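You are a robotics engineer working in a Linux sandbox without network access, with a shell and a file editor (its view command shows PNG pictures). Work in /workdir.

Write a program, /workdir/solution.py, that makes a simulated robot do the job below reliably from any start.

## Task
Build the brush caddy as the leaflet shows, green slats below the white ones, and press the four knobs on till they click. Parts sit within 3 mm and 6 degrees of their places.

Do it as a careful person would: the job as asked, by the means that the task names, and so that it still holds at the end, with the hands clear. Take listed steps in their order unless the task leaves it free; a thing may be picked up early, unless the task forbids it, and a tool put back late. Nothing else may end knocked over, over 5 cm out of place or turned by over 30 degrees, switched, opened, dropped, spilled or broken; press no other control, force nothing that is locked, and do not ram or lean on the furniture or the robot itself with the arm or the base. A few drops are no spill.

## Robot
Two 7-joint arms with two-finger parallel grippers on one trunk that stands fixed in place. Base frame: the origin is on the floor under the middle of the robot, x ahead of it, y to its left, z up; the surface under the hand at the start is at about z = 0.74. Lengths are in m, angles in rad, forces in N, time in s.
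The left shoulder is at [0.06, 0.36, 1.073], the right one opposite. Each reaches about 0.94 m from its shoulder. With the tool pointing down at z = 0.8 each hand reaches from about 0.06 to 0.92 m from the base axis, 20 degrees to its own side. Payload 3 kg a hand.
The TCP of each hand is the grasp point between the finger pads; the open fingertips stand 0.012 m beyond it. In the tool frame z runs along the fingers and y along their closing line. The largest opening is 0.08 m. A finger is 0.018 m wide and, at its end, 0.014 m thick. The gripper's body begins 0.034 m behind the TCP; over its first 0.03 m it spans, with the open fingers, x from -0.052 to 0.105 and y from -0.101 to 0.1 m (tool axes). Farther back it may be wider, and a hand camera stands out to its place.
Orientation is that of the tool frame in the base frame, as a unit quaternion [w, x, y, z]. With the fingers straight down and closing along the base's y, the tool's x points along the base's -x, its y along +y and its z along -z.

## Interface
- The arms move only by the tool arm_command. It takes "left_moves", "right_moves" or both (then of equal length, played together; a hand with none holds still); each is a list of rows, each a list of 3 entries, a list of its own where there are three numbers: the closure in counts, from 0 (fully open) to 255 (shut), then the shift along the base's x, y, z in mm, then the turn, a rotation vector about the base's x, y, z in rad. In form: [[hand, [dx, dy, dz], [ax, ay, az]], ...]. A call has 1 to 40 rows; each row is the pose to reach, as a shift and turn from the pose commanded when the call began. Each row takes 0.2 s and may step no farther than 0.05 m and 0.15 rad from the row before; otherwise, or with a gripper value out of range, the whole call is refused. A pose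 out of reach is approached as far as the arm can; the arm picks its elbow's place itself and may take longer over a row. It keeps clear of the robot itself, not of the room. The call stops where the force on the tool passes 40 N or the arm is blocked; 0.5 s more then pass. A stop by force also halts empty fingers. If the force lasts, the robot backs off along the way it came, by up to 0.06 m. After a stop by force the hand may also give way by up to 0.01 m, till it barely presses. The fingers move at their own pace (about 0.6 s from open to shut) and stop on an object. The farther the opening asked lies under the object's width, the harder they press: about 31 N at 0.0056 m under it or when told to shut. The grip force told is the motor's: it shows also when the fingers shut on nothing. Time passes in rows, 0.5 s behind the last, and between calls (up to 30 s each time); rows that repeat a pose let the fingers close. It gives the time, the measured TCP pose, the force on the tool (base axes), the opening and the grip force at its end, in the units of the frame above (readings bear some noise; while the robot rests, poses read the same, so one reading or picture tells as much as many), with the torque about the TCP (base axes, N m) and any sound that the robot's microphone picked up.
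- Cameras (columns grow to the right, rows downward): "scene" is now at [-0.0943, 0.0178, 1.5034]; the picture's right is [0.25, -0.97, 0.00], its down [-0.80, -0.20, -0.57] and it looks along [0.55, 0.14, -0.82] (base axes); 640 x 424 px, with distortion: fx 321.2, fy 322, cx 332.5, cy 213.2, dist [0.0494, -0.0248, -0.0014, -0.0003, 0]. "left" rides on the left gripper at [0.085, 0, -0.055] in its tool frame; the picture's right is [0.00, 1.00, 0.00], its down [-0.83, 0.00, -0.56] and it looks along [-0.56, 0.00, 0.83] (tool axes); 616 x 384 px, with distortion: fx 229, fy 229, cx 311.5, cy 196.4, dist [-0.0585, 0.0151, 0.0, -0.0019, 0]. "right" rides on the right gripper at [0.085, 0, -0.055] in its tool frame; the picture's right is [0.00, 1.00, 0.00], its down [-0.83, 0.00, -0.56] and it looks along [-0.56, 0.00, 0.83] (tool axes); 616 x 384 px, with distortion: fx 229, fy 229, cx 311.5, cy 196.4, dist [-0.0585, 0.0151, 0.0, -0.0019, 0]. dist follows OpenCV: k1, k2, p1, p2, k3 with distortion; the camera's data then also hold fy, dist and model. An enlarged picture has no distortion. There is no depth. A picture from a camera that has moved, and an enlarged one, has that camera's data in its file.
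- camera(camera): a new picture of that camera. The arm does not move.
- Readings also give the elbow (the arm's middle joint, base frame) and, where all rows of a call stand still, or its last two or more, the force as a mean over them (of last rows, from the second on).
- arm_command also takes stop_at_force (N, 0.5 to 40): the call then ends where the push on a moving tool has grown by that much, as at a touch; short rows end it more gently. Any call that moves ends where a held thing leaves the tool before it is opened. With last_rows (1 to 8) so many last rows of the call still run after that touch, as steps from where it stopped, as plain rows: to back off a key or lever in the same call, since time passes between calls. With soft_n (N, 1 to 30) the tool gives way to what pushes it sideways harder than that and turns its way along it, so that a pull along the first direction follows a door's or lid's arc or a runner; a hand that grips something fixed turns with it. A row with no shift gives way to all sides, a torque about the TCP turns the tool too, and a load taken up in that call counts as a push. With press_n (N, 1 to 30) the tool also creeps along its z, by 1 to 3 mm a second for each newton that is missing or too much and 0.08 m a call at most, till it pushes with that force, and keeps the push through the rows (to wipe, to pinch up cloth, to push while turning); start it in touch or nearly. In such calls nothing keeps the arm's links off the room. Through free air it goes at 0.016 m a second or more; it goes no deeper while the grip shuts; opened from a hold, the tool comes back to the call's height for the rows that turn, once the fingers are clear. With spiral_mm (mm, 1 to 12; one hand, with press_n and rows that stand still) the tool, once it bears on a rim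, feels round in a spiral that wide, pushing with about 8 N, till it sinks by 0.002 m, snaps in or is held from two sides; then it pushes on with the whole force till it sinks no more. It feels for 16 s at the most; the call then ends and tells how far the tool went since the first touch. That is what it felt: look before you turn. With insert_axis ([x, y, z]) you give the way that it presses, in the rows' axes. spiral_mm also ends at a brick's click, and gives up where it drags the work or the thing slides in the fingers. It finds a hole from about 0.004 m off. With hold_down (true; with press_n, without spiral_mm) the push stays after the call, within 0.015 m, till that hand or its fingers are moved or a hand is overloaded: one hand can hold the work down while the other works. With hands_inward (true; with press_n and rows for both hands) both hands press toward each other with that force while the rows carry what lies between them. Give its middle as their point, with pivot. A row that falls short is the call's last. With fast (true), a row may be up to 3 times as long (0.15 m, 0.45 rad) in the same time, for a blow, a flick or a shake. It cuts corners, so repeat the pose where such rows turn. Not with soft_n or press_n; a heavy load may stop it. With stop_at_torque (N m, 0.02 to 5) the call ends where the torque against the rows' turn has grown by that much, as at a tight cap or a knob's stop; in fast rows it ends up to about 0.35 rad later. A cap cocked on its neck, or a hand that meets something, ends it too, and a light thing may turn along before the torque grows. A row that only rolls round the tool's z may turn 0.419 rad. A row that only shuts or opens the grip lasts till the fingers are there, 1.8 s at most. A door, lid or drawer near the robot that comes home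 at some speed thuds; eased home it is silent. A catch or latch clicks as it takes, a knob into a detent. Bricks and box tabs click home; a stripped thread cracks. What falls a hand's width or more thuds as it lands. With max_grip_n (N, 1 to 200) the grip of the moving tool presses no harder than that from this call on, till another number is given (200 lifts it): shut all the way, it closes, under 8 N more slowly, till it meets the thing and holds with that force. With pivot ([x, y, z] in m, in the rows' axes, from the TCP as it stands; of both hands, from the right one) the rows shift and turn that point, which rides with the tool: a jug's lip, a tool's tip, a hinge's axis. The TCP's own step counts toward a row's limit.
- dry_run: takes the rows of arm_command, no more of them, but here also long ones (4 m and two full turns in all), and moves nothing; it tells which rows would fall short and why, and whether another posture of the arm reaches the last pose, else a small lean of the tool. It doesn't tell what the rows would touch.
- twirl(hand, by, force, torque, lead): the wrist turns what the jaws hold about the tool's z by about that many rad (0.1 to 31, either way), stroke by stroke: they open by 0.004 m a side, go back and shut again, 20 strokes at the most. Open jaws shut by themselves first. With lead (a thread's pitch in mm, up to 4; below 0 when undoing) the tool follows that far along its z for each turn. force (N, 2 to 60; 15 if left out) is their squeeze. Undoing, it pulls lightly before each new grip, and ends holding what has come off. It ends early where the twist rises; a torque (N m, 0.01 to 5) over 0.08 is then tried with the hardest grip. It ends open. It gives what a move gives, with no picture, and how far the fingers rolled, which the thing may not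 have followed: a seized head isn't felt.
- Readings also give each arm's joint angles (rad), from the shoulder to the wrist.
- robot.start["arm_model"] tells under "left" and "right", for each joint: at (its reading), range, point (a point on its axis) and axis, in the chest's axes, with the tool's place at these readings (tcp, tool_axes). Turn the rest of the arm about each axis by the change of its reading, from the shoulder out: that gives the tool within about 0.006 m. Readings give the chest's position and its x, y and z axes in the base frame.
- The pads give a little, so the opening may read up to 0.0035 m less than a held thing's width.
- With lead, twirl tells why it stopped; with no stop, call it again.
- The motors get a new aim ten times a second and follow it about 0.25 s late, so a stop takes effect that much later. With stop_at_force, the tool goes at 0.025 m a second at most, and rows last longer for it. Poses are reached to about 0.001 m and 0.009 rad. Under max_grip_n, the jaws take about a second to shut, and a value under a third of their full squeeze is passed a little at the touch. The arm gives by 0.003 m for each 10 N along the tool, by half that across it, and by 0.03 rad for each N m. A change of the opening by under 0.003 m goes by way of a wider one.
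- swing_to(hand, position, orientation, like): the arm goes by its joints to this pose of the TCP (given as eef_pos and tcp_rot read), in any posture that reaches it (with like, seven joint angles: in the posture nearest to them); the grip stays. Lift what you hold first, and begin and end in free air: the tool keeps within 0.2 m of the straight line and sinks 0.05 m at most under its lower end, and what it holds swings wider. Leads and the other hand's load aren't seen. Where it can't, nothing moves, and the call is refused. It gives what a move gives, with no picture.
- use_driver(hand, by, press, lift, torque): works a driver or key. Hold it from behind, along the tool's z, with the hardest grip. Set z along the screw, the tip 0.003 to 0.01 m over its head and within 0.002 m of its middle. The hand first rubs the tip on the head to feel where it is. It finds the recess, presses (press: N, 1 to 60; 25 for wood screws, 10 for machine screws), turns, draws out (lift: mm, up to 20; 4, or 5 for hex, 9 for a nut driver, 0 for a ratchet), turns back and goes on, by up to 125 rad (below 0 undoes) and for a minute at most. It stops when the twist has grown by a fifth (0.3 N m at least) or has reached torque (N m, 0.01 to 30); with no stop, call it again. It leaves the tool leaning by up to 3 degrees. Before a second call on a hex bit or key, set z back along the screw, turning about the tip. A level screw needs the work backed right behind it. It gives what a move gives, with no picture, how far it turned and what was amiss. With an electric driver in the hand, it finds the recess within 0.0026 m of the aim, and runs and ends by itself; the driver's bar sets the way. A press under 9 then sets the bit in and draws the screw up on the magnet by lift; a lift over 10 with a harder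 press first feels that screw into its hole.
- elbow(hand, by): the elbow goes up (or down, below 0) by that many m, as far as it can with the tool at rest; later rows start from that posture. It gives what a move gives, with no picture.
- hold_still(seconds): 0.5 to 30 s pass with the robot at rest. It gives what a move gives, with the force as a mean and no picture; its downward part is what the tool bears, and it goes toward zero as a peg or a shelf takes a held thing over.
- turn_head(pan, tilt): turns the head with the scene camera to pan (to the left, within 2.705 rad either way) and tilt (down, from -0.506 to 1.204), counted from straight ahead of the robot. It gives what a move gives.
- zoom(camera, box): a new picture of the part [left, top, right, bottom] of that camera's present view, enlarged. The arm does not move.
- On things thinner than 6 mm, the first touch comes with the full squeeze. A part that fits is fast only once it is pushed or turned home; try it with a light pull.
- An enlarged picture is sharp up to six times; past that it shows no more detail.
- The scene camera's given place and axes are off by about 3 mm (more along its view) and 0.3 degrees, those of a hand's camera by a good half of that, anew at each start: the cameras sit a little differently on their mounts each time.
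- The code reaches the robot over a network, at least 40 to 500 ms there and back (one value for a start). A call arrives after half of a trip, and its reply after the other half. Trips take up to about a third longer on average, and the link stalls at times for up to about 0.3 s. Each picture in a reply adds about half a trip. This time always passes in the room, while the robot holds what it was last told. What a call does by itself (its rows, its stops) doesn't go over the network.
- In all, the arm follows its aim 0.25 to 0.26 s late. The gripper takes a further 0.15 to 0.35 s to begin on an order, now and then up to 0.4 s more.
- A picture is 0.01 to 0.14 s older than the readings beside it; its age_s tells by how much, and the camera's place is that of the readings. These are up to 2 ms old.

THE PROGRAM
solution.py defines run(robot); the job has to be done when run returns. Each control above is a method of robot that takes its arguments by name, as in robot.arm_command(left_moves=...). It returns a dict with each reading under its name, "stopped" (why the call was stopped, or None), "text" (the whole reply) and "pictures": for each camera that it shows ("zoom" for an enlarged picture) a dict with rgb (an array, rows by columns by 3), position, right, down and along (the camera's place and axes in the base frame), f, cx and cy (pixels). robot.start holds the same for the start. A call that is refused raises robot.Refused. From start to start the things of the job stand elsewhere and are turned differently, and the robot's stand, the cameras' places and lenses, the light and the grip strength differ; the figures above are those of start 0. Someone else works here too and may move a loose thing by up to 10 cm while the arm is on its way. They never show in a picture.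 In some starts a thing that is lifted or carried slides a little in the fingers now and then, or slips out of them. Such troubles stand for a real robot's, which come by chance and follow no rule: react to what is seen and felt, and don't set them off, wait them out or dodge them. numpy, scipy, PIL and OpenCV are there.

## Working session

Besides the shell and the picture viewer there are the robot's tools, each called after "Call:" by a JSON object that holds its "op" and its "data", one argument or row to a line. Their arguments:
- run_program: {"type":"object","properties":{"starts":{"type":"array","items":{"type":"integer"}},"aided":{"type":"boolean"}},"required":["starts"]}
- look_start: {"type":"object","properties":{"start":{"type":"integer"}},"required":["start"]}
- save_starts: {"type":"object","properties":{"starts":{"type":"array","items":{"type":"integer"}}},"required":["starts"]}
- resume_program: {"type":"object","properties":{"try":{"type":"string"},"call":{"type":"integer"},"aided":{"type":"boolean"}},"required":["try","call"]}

Start 0 reads:
clock: 0.0
left_eef_pos: [0.5507, 0.2184, 1.0463]
left_tcp_rot: [0.0, 0.0, 1.0, 0.0]
left_wrist_force: [-0.1, -0.4, -0.1]
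left_torque: [-0.03, 0.0, 0.0]
left_grip_width: 0.0799
left_gripper_force: 0.1
left_joint angles: [0.19, -0.082, 0.089, 2.232, 0.009, 0.991, 0.274]
left_elbow: [0.1143, 0.3404, 1.3936]
right_eef_pos: [0.4725, -0.2578, 1.0577]
right_tcp_rot: [0.0, 0.0, 1.0, 0.0]
right_wrist_force: [0.8, 0.3, 0.1]
right_torque: [0.0, -0.03, 0.05]
right_grip_width: 0.0801
right_gripper_force: 0.1
right_joint angles: [0.099, -0.358, 0.136, 2.484, 0.056, 1.014, 0.197]
right_elbow: [0.0273, -0.3534, 1.3977]
chest position: [0.0, 0.0001, 1.073]
chest axes: [[1.0, 0.0, 0.0], [0.0, 1.0, 0.0], [0.0, 0.0, 1.0]]
head pan, tilt: [0.25, 0.963]
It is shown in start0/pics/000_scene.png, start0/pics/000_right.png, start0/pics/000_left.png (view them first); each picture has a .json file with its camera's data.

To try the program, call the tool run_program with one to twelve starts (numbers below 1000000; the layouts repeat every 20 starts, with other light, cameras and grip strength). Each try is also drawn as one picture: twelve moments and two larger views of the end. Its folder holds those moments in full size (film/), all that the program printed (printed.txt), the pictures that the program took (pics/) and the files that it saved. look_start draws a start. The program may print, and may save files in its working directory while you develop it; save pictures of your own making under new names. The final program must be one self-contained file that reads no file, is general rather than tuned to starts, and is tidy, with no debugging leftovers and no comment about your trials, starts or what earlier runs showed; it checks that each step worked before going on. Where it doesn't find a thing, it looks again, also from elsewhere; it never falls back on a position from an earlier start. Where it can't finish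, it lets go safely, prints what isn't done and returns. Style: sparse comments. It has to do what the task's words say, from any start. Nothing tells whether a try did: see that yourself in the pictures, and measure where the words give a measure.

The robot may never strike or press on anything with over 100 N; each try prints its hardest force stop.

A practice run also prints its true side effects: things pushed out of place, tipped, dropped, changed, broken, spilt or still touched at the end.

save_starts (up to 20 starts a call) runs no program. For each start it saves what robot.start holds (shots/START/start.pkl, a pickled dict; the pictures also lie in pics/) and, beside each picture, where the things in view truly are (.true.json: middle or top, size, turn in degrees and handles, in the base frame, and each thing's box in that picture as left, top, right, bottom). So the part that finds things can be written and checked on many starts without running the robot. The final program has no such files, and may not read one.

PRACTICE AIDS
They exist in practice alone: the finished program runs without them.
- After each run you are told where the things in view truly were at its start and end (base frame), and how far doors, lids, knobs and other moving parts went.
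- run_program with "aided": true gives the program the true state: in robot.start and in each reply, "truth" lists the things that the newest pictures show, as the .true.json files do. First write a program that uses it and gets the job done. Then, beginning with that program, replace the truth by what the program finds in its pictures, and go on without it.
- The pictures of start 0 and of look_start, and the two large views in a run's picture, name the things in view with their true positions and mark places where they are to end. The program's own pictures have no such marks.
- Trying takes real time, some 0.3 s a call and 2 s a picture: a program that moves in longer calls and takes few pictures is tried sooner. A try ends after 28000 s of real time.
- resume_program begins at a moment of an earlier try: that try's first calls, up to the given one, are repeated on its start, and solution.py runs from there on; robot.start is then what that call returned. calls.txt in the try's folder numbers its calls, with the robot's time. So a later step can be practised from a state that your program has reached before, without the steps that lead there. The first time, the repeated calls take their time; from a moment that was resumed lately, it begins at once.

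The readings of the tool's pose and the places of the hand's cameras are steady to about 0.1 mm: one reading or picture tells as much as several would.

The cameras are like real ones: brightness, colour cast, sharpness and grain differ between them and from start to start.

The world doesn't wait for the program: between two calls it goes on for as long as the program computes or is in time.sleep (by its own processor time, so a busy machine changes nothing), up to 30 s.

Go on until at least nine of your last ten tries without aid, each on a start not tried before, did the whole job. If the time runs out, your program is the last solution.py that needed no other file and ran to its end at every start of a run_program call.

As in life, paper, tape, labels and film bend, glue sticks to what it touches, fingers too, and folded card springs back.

```bash
cd /workdir; ls -laR . | head -50; cat start0/pics/*.json; nproc; free -g; python3 -c "import cv2, scipy, numpy; print(cv2.__version__, scipy.__version__, numpy.__version__)"
```

```text
.:
total 16
drwxr-xr-x  4 agent agent 4096 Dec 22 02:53 .
drwxr-xr-x 22 root  root  4096 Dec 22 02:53 ..
drwxr-xr-x  2 agent agent 4096 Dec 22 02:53 pics
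drwxr-xr-x  3 agent agent 4096 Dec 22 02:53 start0

./pics:
total 8
drwxr-xr-x 2 agent agent 4096 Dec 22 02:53 .
drwxr-xr-x 4 agent agent 4096 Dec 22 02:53 ..

./start0:
total 12
drwxr-xr-x 3 agent agent 4096 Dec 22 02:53 .
drwxr-xr-x 4 agent agent 4096 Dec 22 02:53 ..
drwxr-xr-x 2 agent agent 4096 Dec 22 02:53 pics

./start0/pics:
total 988
drwxr-xr-x 2 agent agent   4096 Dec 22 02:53 .
drwxr-xr-x 3 agent agent   4096 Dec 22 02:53 ..
-rw-r--r-- 1 agent agent    270 Jan  1  1970 000_left.json
-rw-r--r-- 1 agent agent 305594 Jan  1  1970 000_left.png
-rw-r--r-- 1 agent agent    271 Jan  1  1970 000_right.json
-rw-r--r-- 1 agent agent 304982 Jan  1  1970 000_right.png
-rw-r--r-- 1 agent agent    277 Jan  1  1970 000_scene.json
-rw-r--r-- 1 agent agent 376635 Jan  1  1970 000_scene.png
{"position": [0.466, 0.2192, 1.1002], "right": [0.0002, 1.0, 0.0009], "down": [0.8264, -0.0007, 0.5631], "along": [0.5631, 0.0007, -0.8264], "f": 229.0, "cx": 311.5, "cy": 196.4, "fy": 229.0, "dist": [-0.0585, 0.0151, 0.0, -0.0019, 0], "model": "radial", "age_s": 0.112}{"position": [0.3869, -0.2582, 1.1133], "right": [0.0004, 1.0, 0.001], "down": [0.8263, -0.0009, 0.5633], "along": [0.5633, 0.0006, -0.8263], "f": 229.0, "cx": 311.5, "cy": 196.4, "fy": 229.0, "dist": [-0.0585, 0.0151, 0.0, -0.0019, 0], "model": "radial", "age_s": 0.111}{"position": [-0.0943, 0.0178, 1.5034], "right": [0.2468, -0.9691, 0.0], "down": [-0.7955, -0.2026, -0.571], "along": [0.5534, 0.141, -0.8209], "f": 321.2, "cx": 332.5, "cy": 213.2, "fy": 322.0, "dist": [0.0494, -0.0248, -0.0014, -0.0003, 0], "model": "radial", "age_s": 0.124}2
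               total        used        free      shared  buff/cache   available
Mem:               3           0           3           0           0           3
Swap:              0           0           0
4.12.0 1.16.1 2.3.5
```

View /workdir/start0/pics/000_scene.png

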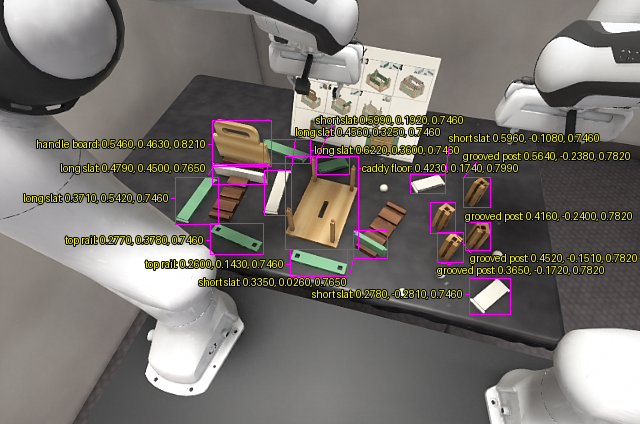

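View /workdir/start0/pics/000_left.png

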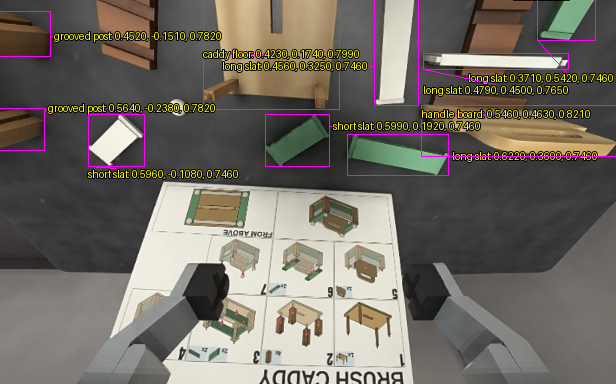

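View /workdir/start0/pics/000_right.png

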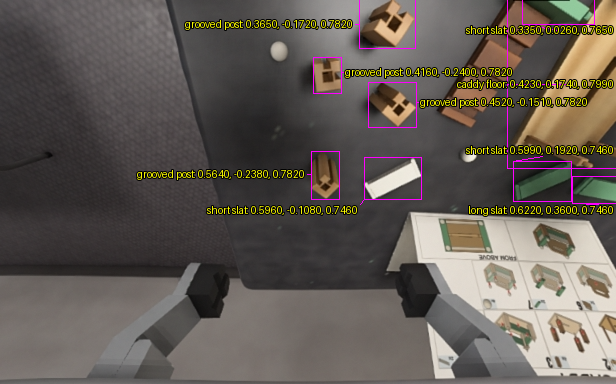

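Call:
{"op": "save_starts", "data": {
  "starts": [0,1,2,3,4,5,6,7,8,9,10,11,12,13,14,15,16,17,18,19]
}}

```text
shots/0: start.pkl, pics/000_scene.true.json, pics/000_right.true.json, pics/000_left.true.json
shots/1: start.pkl, pics/000_scene.true.json, pics/000_right.true.json, pics/000_left.true.json
shots/2: start.pkl, pics/000_scene.true.json, pics/000_right.true.json, pics/000_left.true.json
shots/3: start.pkl, pics/000_scene.true.json, pics/000_right.true.json, pics/000_left.true.json
shots/4: start.pkl, pics/000_scene.true.json, pics/000_right.true.json, pics/000_left.true.json
shots/5: start.pkl, pics/000_scene.true.json, pics/000_right.true.json, pics/000_left.true.json
shots/6: start.pkl, pics/000_scene.true.json, pics/000_right.true.json, pics/000_left.true.json
shots/7: start.pkl, pics/000_scene.true.json, pics/000_right.true.json, pics/000_left.true.json
shots/8: start.pkl, pics/000_scene.true.json, pics/000_right.true.json, pics/000_left.true.json
shots/9: start.pkl, pics/000_scene.true.json, pics/000_right.true.json, pics/000_left.true.json
shots/10: start.pkl, pics/000_scene.true.json, pics/000_right.true.json, pics/000_left.true.json
shots/11: start.pkl, pics/000_scene.true.json, pics/000_right.true.json, pics/000_left.true.json
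shots/12: start.pkl, pics/000_scene.true.json, pics/000_right.true.json, pics/000_left.true.json
shots/13: start.pkl, pics/000_scene.true.json, pics/000_right.true.json, pics/000_left.true.json
shots/14: start.pkl, pics/000_scene.true.json, pics/000_right.true.json, pics/000_left.true.json
shots/15: start.pkl, pics/000_scene.true.json, pics/000_right.true.json, pics/000_left.true.json
shots/16: start.pkl, pics/000_scene.true.json, pics/000_right.true.json, pics/000_left.true.json
shots/17: start.pkl, pics/000_scene.true.json, pics/000_right.true.json, pics/000_left.true.json
shots/18: start.pkl, pics/000_scene.true.json, pics/000_right.true.json, pics/000_left.true.json
shots/19: start.pkl, pics/000_scene.true.json, pics/000_right.true.json, pics/000_left.true.json
```

Call:
{"op": "look_start", "data": {
  "start": 1
}}

```text
clock: 0.0
left_eef_pos: [0.6705, 0.1538, 1.1064]
left_tcp_rot: [0.0, 0.0, 1.0, 0.0]
left_wrist_force: [-0.8, -0.5, -0.6]
left_torque: [0.01, -0.03, -0.02]
left_grip_width: 0.0802
left_gripper_force: 0.1
left_joint angles: [0.23, 0.279, 0.108, 1.609, -0.031, 1.255, 0.346]
left_elbow: [0.2192, 0.3125, 1.3527]
right_eef_pos: [0.5061, -0.2155, 1.0419]
right_tcp_rot: [0.0, 0.0, 1.0, 0.0]
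right_wrist_force: [-0.1, 0.1, 0.4]
right_torque: [0.03, -0.02, -0.01]
right_grip_width: 0.0799
right_gripper_force: 0.1
right_joint angles: [0.192, -0.201, 0.119, 2.375, 0.028, 0.967, 0.291]
right_elbow: [0.076, -0.3453, 1.3997]
chest position: [-0.0, 0.0001, 1.0731]
chest axes: [[1.0, -0.0002, 0.0], [0.0002, 1.0, 0.0], [0.0, 0.0, 1.0]]
head pan, tilt: [0.04, 0.848]
pictures: runs/002_start1/pics/000_scene.png, runs/002_start1/pics/000_right.png, runs/002_start1/pics/000_left.png
```

```bash
cd /workdir; ls -R shots/0; python3 - <<'E'
import json,pickle
for c in ['scene','left','right']:
    d=json.load(open(f'shots/0/pics/000_{c}.true.json'))
    print(c,type(d))
    if c=='scene':
        for t in (d if isinstance(d,list) else d.items()): print(t)
s=pickle.load(open('shots/0/start.pkl','rb'))
for k,v in s.items():
    if k=='pictures':
        for c,p in v.items(): print(c,{a:(b.shape if a=='rgb' else b) for a,b in p.items()})
    else: print(k,v)
E
```

```text
shots/0:
pics
start.pkl

shots/0/pics:
000_left.json
000_left.png
000_left.true.json
000_right.json
000_right.png
000_right.true.json
000_scene.json
000_scene.png
000_scene.true.json
scene <class 'dict'>
('time_s', 0.0)
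('things', [{'name': 'caddy floor', 'centre': [0.423, 0.174, 0.799], 'size': [0.214, 0.146, 0.118], 'yaw': -4.0, 'tilt': 0, 'foot_top_z': [0.74, 0.858], 'box': [285, 156, 358, 249]}, {'name': 'grooved post', 'centre': [0.416, -0.24, 0.782], 'size': [0.03, 0.03, 0.085], 'yaw': 97.0, 'tilt': 0, 'foot_top_z': [0.74, 0.825], 'box': [465, 222, 490, 250]}, {'name': 'grooved post', 'centre': [0.564, -0.238, 0.782], 'size': [0.03, 0.03, 0.085], 'yaw': 140.0, 'tilt': 0, 'foot_top_z': [0.74, 0.825], 'box': [463, 177, 490, 207]}, {'name': 'grooved post', 'centre': [0.452, -0.151, 0.782], 'size': [0.03, 0.03, 0.085], 'yaw': 143.0, 'tilt': 0, 'foot_top_z': [0.74, 0.825], 'box': [430, 202, 455, 233]}, {'name': 'grooved post', 'centre': [0.365, -0.172, 0.782], 'size': [0.03, 0.03, 0.085], 'yaw': 149.0, 'tilt': 0, 'foot_top_z': [0.74, 0.825], 'box': [437, 232, 463, 262]}, {'name': 'long slat', 'centre': [0.371, 0.542, 0.746], 'size': [0.165, 0.012, 0.042], 'yaw': -4.0, 'tilt': 90, 'foot_top_z': [0.74, 0.752], 'box': [175, 177, 218, 224]}, {'name': 'long slat', 'centre': [0.622, 0.36, 0.746], 'size': [0.165, 0.012, 0.042], 'yaw': -101.0, 'tilt': 90, 'foot_top_z': [0.74, 0.752], 'box': [263, 139, 310, 163]}, {'name': 'long slat', 'centre': [0.479, 0.45, 0.765], 'size': [0.165, 0.012, 0.042], 'yaw': -90.0, 'tilt': 0, 'foot_top_z': [0.744, 0.786], 'box': [212, 164, 267, 184]}, {'name': 'long slat', 'centre': [0.456, 0.325, 0.746], 'size': [0.165, 0.012, 0.042], 'yaw': 5.0, 'tilt': 90, 'foot_top_z': [0.74, 0.752], 'box': [264, 170, 291, 215]}, {'name': 'short slat', 'centre': [0.335, 0.026, 0.765], 'size': [0.097, 0.012, 0.042], 'yaw': -111.0, 'tilt': 0, 'foot_top_z': [0.744, 0.786], 'box': [353, 230, 387, 258]}, {'name': 'short slat', 'centre': [0.599, 0.192, 0.746], 'size': [0.097, 0.012,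 0.042], 'yaw': 123.0, 'tilt': 90, 'foot_top_z': [0.74, 0.752], 'box': [316, 157, 349, 174]}, {'name': 'short slat', 'centre': [0.596, -0.108, 0.746], 'size': [0.097, 0.012, 0.042], 'yaw': -57.0, 'tilt': 90, 'foot_top_z': [0.74, 0.752], 'box': [410, 174, 445, 193]}, {'name': 'short slat', 'centre': [0.278, -0.281, 0.746], 'size': [0.097, 0.012, 0.042], 'yaw': -41.0, 'tilt': 90, 'foot_top_z': [0.74, 0.752], 'box': [469, 278, 510, 314]}, {'name': 'handle board', 'centre': [0.546, 0.463, 0.821], 'size': [0.169, 0.012, 0.152], 'yaw': -92.0, 'tilt': 0, 'foot_top_z': [0.745, 0.897], 'box': [212, 120, 271, 166]}, {'name': 'top rail', 'centre': [0.277, 0.378, 0.746], 'size': [0.03, 0.146, 0.012], 'yaw': 170.0, 'tilt': 0, 'foot_top_z': [0.74, 0.752], 'box': [210, 223, 263, 254]}, {'name': 'top rail', 'centre': [0.26, 0.143, 0.746], 'size': [0.03, 0.146, 0.012], 'yaw': -3.0, 'tilt': 0, 'foot_top_z': [0.74, 0.752], 'box': [290, 249, 347, 276]}])
left <class 'dict'>
right <class 'dict'>
stopped None
text clock: 0.0
left_eef_pos: [0.5507, 0.2184, 1.0463]
left_tcp_rot: [0.0, 0.0, 1.0, 0.0]
left_wrist_force: [-0.1, -0.4, -0.1]
left_torque: [-0.03, 0.0, 0.0]
left_grip_width: 0.0799
left_gripper_force: 0.1
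left_joint angles: [0.19, -0.082, 0.089, 2.232, 0.009, 0.991, 0.274]
left_elbow: [0.1143, 0.3404, 1.3936]
right_eef_pos: [0.4725, -0.2578, 1.0577]
right_tcp_rot: [0.0, 0.0, 1.0, 0.0]
right_wrist_force: [0.8, 0.3, 0.1]
right_torque: [0.0, -0.03, 0.05]
right_grip_width: 0.0801
right_gripper_force: 0.1
right_joint angles: [0.099, -0.358, 0.136, 2.484, 0.056, 1.014, 0.197]
right_elbow: [0.0273, -0.3534, 1.3977]
chest position: [0.0, 0.0001, 1.073]
chest axes: [[1.0, 0.0, 0.0], [0.0, 1.0, 0.0], [0.0, 0.0, 1.0]]
head pan, tilt: [0.25, 0.963]
clock 0.0
left_eef_pos [0.5507, 0.2184, 1.0463]
left_tcp_rot [0.0, 0.0, 1.0, 0.0]
left_wrist_force [-0.1, -0.4, -0.1]
left_torque [-0.03, 0.0, 0.0]
left_grip_width 0.0799
left_gripper_force 0.1
left_joint angles [0.19, -0.082, 0.089, 2.232, 0.009, 0.991, 0.274]
left_elbow [0.1143, 0.3404, 1.3936]
right_eef_pos [0.4725, -0.2578, 1.0577]
right_tcp_rot [0.0, 0.0, 1.0, 0.0]
right_wrist_force [0.8, 0.3, 0.1]
right_torque [0.0, -0.03, 0.05]
right_grip_width 0.0801
right_gripper_force 0.1
right_joint angles [0.099, -0.358, 0.136, 2.484, 0.056, 1.014, 0.197]
right_elbow [0.0273, -0.3534, 1.3977]
chest position [0.0, 0.0001, 1.073]
chest axes [[1.0, 0.0, 0.0], [0.0, 1.0, 0.0], [0.0, 0.0, 1.0]]
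head pan, tilt [0.25, 0.963]
scene {'position': array([-0.0943,  0.0178,  1.5034]), 'right': array([ 0.2468, -0.9691,  0.    ]), 'down': array([-0.7955, -0.2026, -0.571 ]), 'along': array([ 0.5534,  0.141 , -0.8209]), 'f': 321.2, 'cx': 332.5, 'cy': 213.2, 'fy': 322.0, 'dist': array([ 0.0494, -0.0248, -0.0014, -0.0003,  0.    ]), 'model': 'radial', 'age_s': 0.124, 'rgb': (424, 640, 3)}
right {'position': array([ 0.3869, -0.2582,  1.1133]), 'right': array([4.e-04, 1.e+00, 1.e-03]), 'down': array([ 0.8263, -0.0009,  0.5633]), 'along': array([ 5.633e-01,  6.000e-04, -8.263e-01]), 'f': 229.0, 'cx': 311.5, 'cy': 196.4, 'fy': 229.0, 'dist': array([-0.0585,  0.0151,  0.    , -0.0019,  0.    ]), 'model': 'radial', 'age_s': 0.111, 'rgb': (384, 616, 3)}
left {'position': array([0.466 , 0.2192, 1.1002]), 'right': array([2.e-04, 1.e+00, 9.e-04]), 'down': array([ 8.264e-01, -7.000e-04,  5.631e-01]), 'along': array([ 5.631e-01,  7.000e-04, -8.264e-01]), 'f': 229.0, 'cx': 311.5, 'cy': 196.4, 'fy': 229.0, 'dist': array([-0.0585,  0.0151,  0.    , -0.0019,  0.    ]), 'model': 'radial', 'age_s': 0.112, 'rgb': (384, 616, 3)}
arm_model {'left': {'at': [0.19094, -0.08273, 0.08849, 2.23297, 0.00873, 0.99117, 0.27419], 'range': [[-2.86234, 2.86234], [-1.72788, 1.72788], [-2.86234, 2.86234], [0.10472, 3.03687], [-2.86234, 2.86234], [-0.57596, 3.12414], [-3.64774, 2.07694]], 'point': [[0.06, 0.36, 0.0], [0.06, 0.36, 0.0], [0.0344, 0.365, 0.3149], [0.1134, 0.3423, 0.3217], [0.4659, 0.2423, 0.1804], [0.4659, 0.2423, 0.1804], [0.5507, 0.2185, 0.0734]], 'axis': [[0.0, 0.0, -1.0], [0.1898, 0.9818, 0.0], [0.0812, -0.0157, -0.9966], [0.2754, 0.9613, 0.0073], [-0.8054, 0.2266, 0.5478], [0.2709, 0.9626, 0.0], [0.0, 0.0, 1.0]], 'slides': [False, False, False, False, False, False, False], 'tcp': [0.5507, 0.2185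, -0.0266], 'tool_axes': [[-1.0, 0.0001, 0.0], [0.0001, 1.0, 0.0], [0.0, 0.0, -1.0]]}, 'right': {'at': [0.09913, -0.35832, 0.13666, 2.48325, 0.05637, 1.01439, 0.19757], 'range': [[-2.86234, 2.86234], [-1.72788, 1.72788], [-2.86234, 2.86234], [0.10472, 3.03687], [-2.86234, 2.86234], [-0.57596, 3.12414], [-3.64774, 2.07694]], 'point': [[0.06, -0.36, 0.0], [0.06, -0.36, 0.0], [-0.0503, -0.371, 0.2959], [0.0247, -0.3522, 0.3246], [0.3862, -0.2751, 0.1917], [0.3862, -0.2751, 0.1917], [0.4725, -0.2579, 0.0847]], 'axis': [[0.0, 0.0, 1.0], [-0.099, 0.9951, 0.0], [-0.349, -0.0347, 0.9365], [-0.2251, 0.9732, -0.0478], [0.8326, 0.1666, -0.5282], [-0.1962, 0.9806, 0.0], [0.0, 0.0, -1.0]], 'slides': [False, False, False, False, False, False, False], 'tcp': [0.4725, -0.2579, -0.0153], 'tool_axes': [[-1.0, 0.0, 0.0], [0.0, 1.0, 0.0], [0.0, 0.0, -1.0]]}}
```

View /workdir/runs/002_start1/pics/000_scene.png

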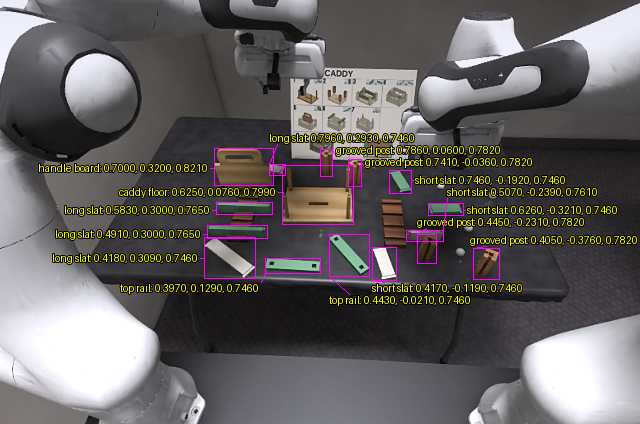

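```bash
cd /workdir; cat > solution.py <<'E'
import numpy as np
from PIL import Image
def run(robot):
    def sv(r,n):
        for k,p in r['pictures'].items():
            Image.fromarray(p['rgb']).save(f'{n}_{k}.png')
            print(n,k,{a:(b.shape if a=='rgb' else b) for a,b in p.items()})
    r=robot.arm_command(left_moves=[[0,[-10*i,20*i,10*i],[0,0,0]] for i in range(1,11)],right_moves=[[0,[-10*i,-20*i,10*i],[0,0,0]] for i in range(1,11)])
    print(r['text']); print(r.keys())
    sv(r,'a')
    sv(robot.zoom(camera='scene',box=[285,40,450,165]),'leaf')
    sv(robot.zoom(camera='scene',box=[285,40,370,110]),'leaf1')
    sv(robot.zoom(camera='scene',box=[360,45,450,115]),'leaf2')
    sv(robot.zoom(camera='scene',box=[285,85,380,160]),'leaf3')
    sv(robot.zoom(camera='scene',box=[350,90,450,165]),'leaf4')
    sv(robot.zoom(camera='scene',box=[170,110,350,260]),'p1')
    sv(robot.zoom(camera='scene',box=[270,140,420,280]),'p2')
    sv(robot.zoom(camera='scene',box=[380,160,530,320]),'p3')
    print(robot.start.get('truth'))
E
python3 - <<'E'
import pickle
from PIL import Image
for g in range(0,20,4):
    W=Image.new('RGB',(1280,848))
    for i in range(4):
        s=pickle.load(open(f'/workdir/shots/{g+i}/start.pkl','rb'))
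        W.paste(Image.fromarray(s['pictures']['scene']['rgb']),((i%2)*640,(i//2)*424))
    W.save(f'/workdir/pics/ov{g}.png')
E
```

```text
(no output)
```

Call:
{"op": "run_program", "data": {
  "starts": [0],
  "aided": true
}}

```text
start 0: the program ran to its end; ended at 6 s after 9 calls; force stops 0; side effects: none; picture: runs/003_start0/film.png
truly, at the start (base frame, m): caddy floor middle [0.423, 0.174, 0.799], turned -4.0 degrees; grooved post middle [0.416, -0.24, 0.782], turned 97.0 degrees; grooved post middle [0.564, -0.238, 0.782], turned 140.0 degrees; grooved post middle [0.452, -0.151, 0.782], turned 143.0 degrees; grooved post middle [0.365, -0.172, 0.782], turned 149.0 degrees; long slat middle [0.371, 0.542, 0.746], turned -4.0 degrees; long slat middle [0.622, 0.36, 0.746], turned -101.0 degrees; long slat middle [0.479, 0.45, 0.765], turned -90.0 degrees; long slat middle [0.456, 0.325, 0.746], turned 5.0 degrees; short slat middle [0.335, 0.026, 0.765], turned -111.0 degrees; short slat middle [0.599, 0.192, 0.746], turned 123.0 degrees; short slat middle [0.596, -0.108, 0.746], turned -57.0 degrees; short slat middle [0.278, -0.281, 0.746], turned -41.0 degrees; handle board middle [0.546, 0.463, 0.821], turned -92.0 degrees; top rail middle [0.277, 0.378, 0.746], turned 170.0 degrees; top rail middle [0.26, 0.143, 0.746], turned -3.0 degrees
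truly, at the end (base frame, m): caddy floor middle [0.423, 0.174, 0.799], turned -4.0 degrees; grooved post middle [0.416, -0.24, 0.782], turned 97.0 degrees; grooved post middle [0.564, -0.238, 0.782], turned 140.0 degrees; grooved post middle [0.452, -0.151, 0.782], turned 143.0 degrees; grooved post middle [0.365, -0.172, 0.782], turned 149.0 degrees; long slat middle [0.371, 0.542, 0.746], turned -4.0 degrees; long slat middle [0.622, 0.36, 0.746], turned -101.0 degrees; long slat middle [0.479, 0.45, 0.765], turned -90.0 degrees; long slat middle [0.456, 0.325, 0.746], turned 5.0 degrees; short slat middle [0.335, 0.026, 0.765], turned -111.0 degrees; short slat middle [0.599, 0.192, 0.746], turned 123.0 degrees; short slat middle [0.596, -0.108, 0.746], turned -57.0 degrees; short slat middle [0.278, -0.281, 0.746], turned -41.0 degrees; handle board middle [0.546, 0.463, 0.821], turned -92.0 degrees; top rail middle [0.277, 0.378, 0.746], turned 170.0 degrees; top rail middle [0.26, 0.143, 0.746], turned -3.0 degrees
.0178,  1.5034]), 'right': array([ 0.2468, -0.9691,  0.    ]), 'down': array([-0.7955, -0.2026, -0.571 ]), 'along': array([ 0.5534,  0.141 , -0.8209]), 'f': 853.5, 'cx': -1.6, 'cy': 140.4, 'age_s': 0.102, 'rgb': (422, 640, 3)}
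[{'name': 'caddy floor', 'centre': [0.423, 0.174, 0.799], 'size': [0.214, 0.146, 0.118], 'yaw': -4.0, 'tilt': 0, 'foot_top_z': [0.74, 0.858]}, {'name': 'grooved post', 'centre': [0.416, -0.24, 0.782], 'size': [0.03, 0.03, 0.085], 'yaw': 97.0, 'tilt': 0, 'foot_top_z': [0.74, 0.825]}, {'name': 'grooved post', 'centre': [0.564, -0.238, 0.782], 'size': [0.03, 0.03, 0.085], 'yaw': 140.0, 'tilt': 0, 'foot_top_z': [0.74, 0.825]}, {'name': 'grooved post', 'centre': [0.452, -0.151, 0.782], 'size': [0.03, 0.03, 0.085], 'yaw': 143.0, 'tilt': 0, 'foot_top_z': [0.74, 0.825]}, {'name': 'grooved post', 'centre': [0.365, -0.172, 0.782], 'size': [0.03, 0.03, 0.085], 'yaw': 149.0, 'tilt': 0, 'foot_top_z': [0.74, 0.825]}, {'name': 'long slat', 'centre': [0.371, 0.542, 0.746], 'size': [0.165, 0.012, 0.042], 'yaw': -4.0, 'tilt': 90, 'foot_top_z': [0.74, 0.752]}, {'name': 'long slat', 'centre': [0.622, 0.36, 0.746], 'size': [0.165, 0.012, 0.042], 'yaw': -101.0, 'tilt': 90, 'foot_top_z': [0.74, 0.752]}, {'name': 'long slat', 'centre': [0.479, 0.45, 0.765], 'size': [0.165, 0.012, 0.042], 'yaw': -90.0, 'tilt': 0, 'foot_top_z': [0.744, 0.786]}, {'name': 'long slat', 'centre': [0.456, 0.325, 0.746], 'size': [0.165, 0.012, 0.042], 'yaw': 5.0, 'tilt': 90, 'foot_top_z': [0.74, 0.752]}, {'name': 'short slat', 'centre': [0.335, 0.026, 0.765], 'size': [0.097, 0.012, 0.042], 'yaw': -111.0, 'tilt': 0, 'foot_top_z': [0.744, 0.786]}, {'name': 'short slat', 'centre': [0.599, 0.192, 0.746], 'size': [0.097, 0.012, 0.042], 'yaw': 123.0, 'tilt': 90, 'foot_top_z': [0.74, 0.752]}, {'name': 'short slat', 'centre': [0.596, -0.108, 0.746], 'size': [0.097, 0.012, 0.042], 'yaw': -57.0, 'tilt': 90, 'foot_top_z': [0.74, 0.752]}, {'name': 'short slat', 'centre': [0.278, -0.281, 0.746], 'size': [0.097, 0.012, 0.042], 'yaw':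 -41.0, 'tilt': 90, 'foot_top_z': [0.74, 0.752]}, {'name': 'handle board', 'centre': [0.546, 0.463, 0.821], 'size': [0.169, 0.012, 0.152], 'yaw': -92.0, 'tilt': 0, 'foot_top_z': [0.745, 0.897]}, {'name': 'top rail', 'centre': [0.277, 0.378, 0.746], 'size': [0.03, 0.146, 0.012], 'yaw': 170.0, 'tilt': 0, 'foot_top_z': [0.74, 0.752]}, {'name': 'top rail', 'centre': [0.26, 0.143, 0.746], 'size': [0.03, 0.146, 0.012], 'yaw': -3.0, 'tilt': 0, 'foot_top_z': [0.74, 0.752]}]
```

```bash
cd /workdir; ls -R runs/003_start0; cat runs/003_start0/printed.txt | head -40; cat runs/003_start0/calls.txt
```

```text
runs/003_start0:
calls.txt
film
film.png
leaf1_zoom.png
leaf2_zoom.png
leaf3_zoom.png
leaf4_zoom.png
leaf_zoom.png
p1_zoom.png
p2_zoom.png
p3_zoom.png
pics
printed.txt
solution.py

runs/003_start0/film:
00_0s.png
01_0s.png
02_0s.png
03_6s.png
04_6s.png
05_6s.png
06_6s.png
07_6s.png
08_6s.png
09_6s.png
10_6s.png
11_6s.png

runs/003_start0/pics:
000_left.json
000_left.png
000_right.json
000_right.png
000_scene.json
000_scene.png
002_zoom.json
002_zoom.png
003_zoom.json
003_zoom.png
004_zoom.json
004_zoom.png
005_zoom.json
005_zoom.png
006_zoom.json
006_zoom.png
007_zoom.json
007_zoom.png
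009_zoom.json
009_zoom.png
010_zoom.json
010_zoom.png
clock: 2.6
left_eef_pos: [0.4501, 0.4176, 1.147]
left_tcp_rot: [0.0, 0.0, 1.0, -0.001]
left_wrist_force: [0.4, 0.0, -0.2]
left_torque: [0.0, 0.01, -0.04]
left_grip_width: 0.0799
left_gripper_force: 0.0
left_joint angles: [0.023, -0.525, -0.143, 2.389, -0.073, 1.274, -0.08]
left_elbow: [-0.0286, 0.3722, 1.386]
right_eef_pos: [0.3728, -0.4579, 1.157]
right_tcp_rot: [0.001, 0.0, 1.0, 0.001]
right_wrist_force: [0.3, -0.8, -0.4]
right_torque: [-0.01, 0.01, 0.02]
right_grip_width: 0.0801
right_gripper_force: 0.1
right_joint angles: [-0.084, -0.756, -0.169, 2.519, -0.115, 1.374, -0.185]
right_elbow: [-0.0966, -0.3618, 1.3579]
left joints allow a turn about the tool's z of: [4.538, -3.316]
right joints allow a turn about the tool's z of: [3.491, -4.363]
chest position: [0.0003, -0.0, 1.073]
chest axes: [[1.0, 0.0, -0.0003], [0.0, 1.0, 0.0001], [0.0003, -0.0001, 1.0]]
head pan, tilt: [0.25, 0.963]
dict_keys(['stopped', 'text', 'clock', 'left_eef_pos', 'left_tcp_rot', 'left_wrist_force', 'left_torque', 'left_grip_width', 'left_gripper_force', 'left_joint angles', 'left_elbow', 'right_eef_pos', 'right_tcp_rot', 'right_wrist_force', 'right_torque', 'right_grip_width', 'right_gripper_force', 'right_joint angles', 'right_elbow', "left joints allow a turn about the tool's z of", "right joints allow a turn about the tool's z of", 'chest position', 'chest axes', 'head pan, tilt', 'truth', 'pictures'])
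leaf zoom {'position': array([-0.0943,  0.0178,  1.5034]), 'right': array([ 0.2468, -0.9691,  0.    ]), 'down': array([-0.7955, -0.2026, -0.571 ]), 'along': array([ 0.5533,  0.141 , -0.821 ]), 'f': 1106.0, 'cx': 200.6, 'cy': 586.4, 'age_s': 0.101, 'rgb': (422, 640, 3)}
leaf1 zoom {'position': array([-0.0944,  0.0178,  1.5034]), 'right': array([ 0.2468, -0.9691,  0.    ]), 'down': array([-0.7955, -0.2026, -0.571 ]), 'along': array([ 0.5534,  0.141 , -0.8209]), 'f': 1992.9, 'cx': 350.5, 'cy': 1056.7, 'age_s': 0.124, 'rgb': (422, 640, 3)}
leaf2 zoom {'position': array([-0.0943,  0.0178,  1.5034]), 'right': array([ 0.2468, -0.9691,  0.    ]), 'down': array([-0.7955, -0.2026, -0.571 ]), 'along': array([ 0.5534,  0.141 , -0.8209]), 'f': 1976.2, 'cx': -121.4, 'cy': 1018.2, 'age_s': 0.117, 'rgb': (422, 640, 3)}
leaf3 zoom {'position': array([-0.0943,  0.0178,  1.5034]), 'right': array([ 0.2468, -0.9691,  0.    ]), 'down': array([-0.7955, -0.2026, -0.571 ]), 'along': array([ 0.5534,  0.141 , -0.8209]), 'f': 1836.3, 'cx': 319.7, 'cy': 724.6, 'age_s': 0.107, 'rgb': (422, 640, 3)}
leaf4 zoom {'position': array([-0.0943,  0.0178,  1.5034]), 'right': array([ 0.2468, -0.9691,  0.    ]), 'down': array([-0.7955, -0.2026, -0.571 ]), 'along': array([ 0.5534,  0.141 , -0.8209]), 'f': 1828.2, 'cx': -61.8, 'cy': 693.5, 'age_s': 0.11, 'rgb': (422, 640, 3)}
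p1 zoom {'position': array([-0.0943,  0.0178,  1.5034]), 'right': array([ 0.2468, -0.9691,  0.    ]), 'down': array([-0.7955, -0.2026, -0.571 ]), 'along': array([ 0.5534,  0.141 , -0.8209]), 'f': 910.6, 'cx': 522.8, 'cy': 290.0, 'age_s': 0.112, 'rgb': (422, 640, 3)}
p2 zoom {'position': array([-0.0943,  0.0178,  1.5034]), 'right': array([ 0.2468, -0.9691,  0.    ]), 'down': array([-0.7955, -0.2026, -0.571 ]), 'along': array([ 0.5534,  0.141 , -0.8209]), 'f': 974.2, 'cx': 282.2, 'cy': 220.5, 'age_s': 0.112, 'rgb': (422, 640, 3)}
p3 zoom {'position': array([-0.0943,  0.0178,  1.5034]), 'right': array([ 0.2468, -0.9691,  0.    ]), 'down': array([-0.7955, -0.2026, -0.571 ]), 'along': array([ 0.5534,  0.141 , -0.8209]), 'f': 853.5, 'cx': -1.6, 'cy': 140.4, 'age_s': 0.102, 'rgb': (422, 640, 3)}
[{'name': 'caddy floor', 'centre': [0.423, 0.174, 0.799], 'size': [0.214, 0.146, 0.118], 'yaw': -4.0, 'tilt': 0, 'foot_top_z': [0.74, 0.858]}, {'name': 'grooved post', 'centre': [0.416, -0.24, 0.782], 'size': [0.03, 0.03, 0.085], 'yaw': 97.0, 'tilt': 0, 'foot_top_z': [0.74, 0.825]}, {'name': 'grooved post', 'centre': [0.564, -0.238, 0.782], 'size': [0.03, 0.03, 0.085], 'yaw': 140.0, 'tilt': 0, 'foot_top_z': [0.74, 0.825]}, {'name': 'grooved post', 'centre': [0.452, -0.151, 0.782], 'size': [0.03, 0.03, 0.085], 'yaw': 143.0, 'tilt': 0, 'foot_top_z': [0.74, 0.825]}, {'name': 'grooved post', 'centre': [0.365, -0.172, 0.782], 'size': [0.03, 0.03, 0.085], 'yaw': 149.0, 'tilt': 0, 'foot_top_z': [0.74, 0.825]}, {'name': 'long slat', 'centre': [0.371, 0.542, 0.746], 'size': [0.165, 0.012, 0.042], 'yaw': -4.0, 'tilt': 90, 'foot_top_z': [0.74, 0.752]}, {'name': 'long slat', 'centre': [0.622, 0.36, 0.746], 'size': [0.165, 0.012, 0.042], 'yaw': -101.0, 'tilt': 90, 'foot_top_z': [0.74, 0.752]}, {'name':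 'long slat', 'centre': [0.479, 0.45, 0.765], 'size': [0.165, 0.012, 0.042], 'yaw': -90.0, 'tilt': 0, 'foot_top_z': [0.744, 0.786]}, {'name': 'long slat', 'centre': [0.456, 0.325, 0.746], 'size': [0.165, 0.012, 0.042], 'yaw': 5.0, 'tilt': 90, 'foot_top_z': [0.74, 0.752]}, {'name': 'short slat', 'centre': [0.335, 0.026, 0.765], 'size': [0.097, 0.012, 0.042], 'yaw': -111.0, 'tilt': 0, 'foot_top_z': [0.744, 0.786]}, {'name': 'short slat', 'centre': [0.599, 0.192, 0.746], 'size': [0.097, 0.012, 0.042], 'yaw': 123.0, 'tilt': 90, 'foot_top_z': [0.74, 0.752]}, {'name': 'short slat', 'centre': [0.596, -0.108, 0.746], 'size': [0.097, 0.012, 0.042], 'yaw': -57.0, 'tilt': 90, 'foot_top_z': [0.74, 0.752]}, {'name': 'short slat', 'centre': [0.278, -0.281, 0.746], 'size': [0.097, 0.012, 0.042], 'yaw': -41.0, 'tilt': 90, 'foot_top_z': [0.74, 0.752]}, {'name': 'handle board', 'centre': [0.546, 0.463, 0.821], 'size': [0.169, 0.012, 0.152], 'yaw': -92.0, 'tilt': 0, 'foot_top_z': [0.745, 0.897]}, {'name': 'top rail', 'centre': [0.277, 0.378, 0.746], 'size': [0.03, 0.146, 0.012], 'yaw': 170.0, 'tilt': 0, 'foot_top_z': [0.74, 0.752]}, {'name': 'top rail', 'centre': [0.26, 0.143, 0.746], 'size': [0.03, 0.146, 0.012], 'yaw': -3.0, 'tilt': 0, 'foot_top_z': [0.74, 0.752]}]
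1 2.6 s arm_command
2 2.9 s zoom
3 3.4 s zoom
4 3.8 s zoom
5 4.3 s zoom
6 4.8 s zoom
7 5.3 s zoom
8 5.8 s zoom
9 6.2 s zoom
```

View /workdir/runs/003_start0/film.png

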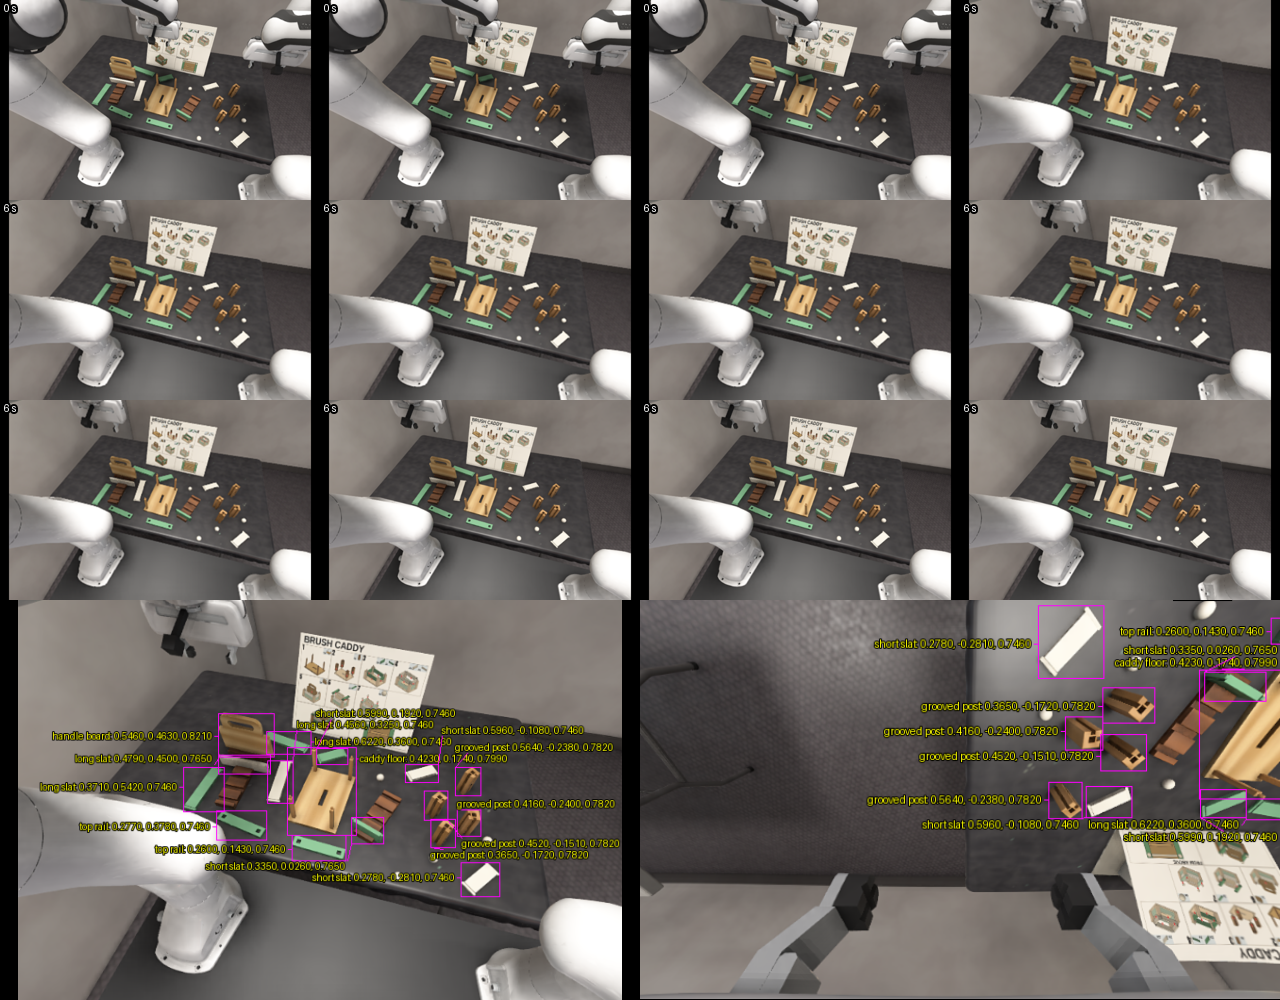

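View /workdir/runs/003_start0/leaf_zoom.png

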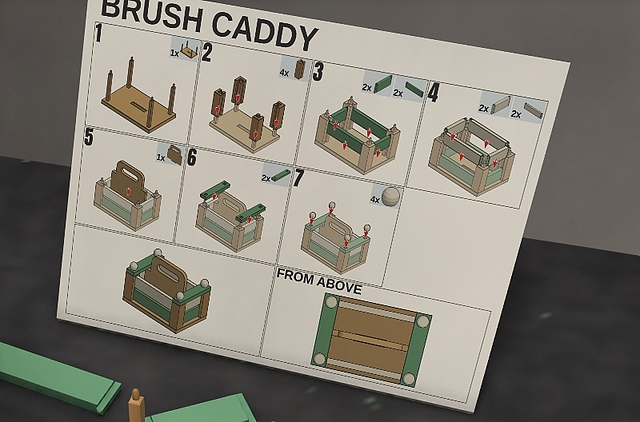

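```bash
cd /workdir; cat > mont.py <<'E'
import sys
from PIL import Image
out=sys.argv[1]; cols=int(sys.argv[2]); fs=sys.argv[3:]
ims=[Image.open(f).convert('RGB') for f in fs]
w=max(i.width for i in ims); h=max(i.height for i in ims)
W=Image.new('RGB',(w*cols,h*((len(ims)+cols-1)//cols)))
for k,i in enumerate(ims): W.paste(i,((k%cols)*w,(k//cols)*h))
W.save(out)
E
python3 mont.py pics/m.png 2 runs/003_start0/leaf[1-4]_zoom.png; python3 mont.py pics/m2.png 2 runs/003_start0/p[1-3]_zoom.png
```

```text
(no output)
```

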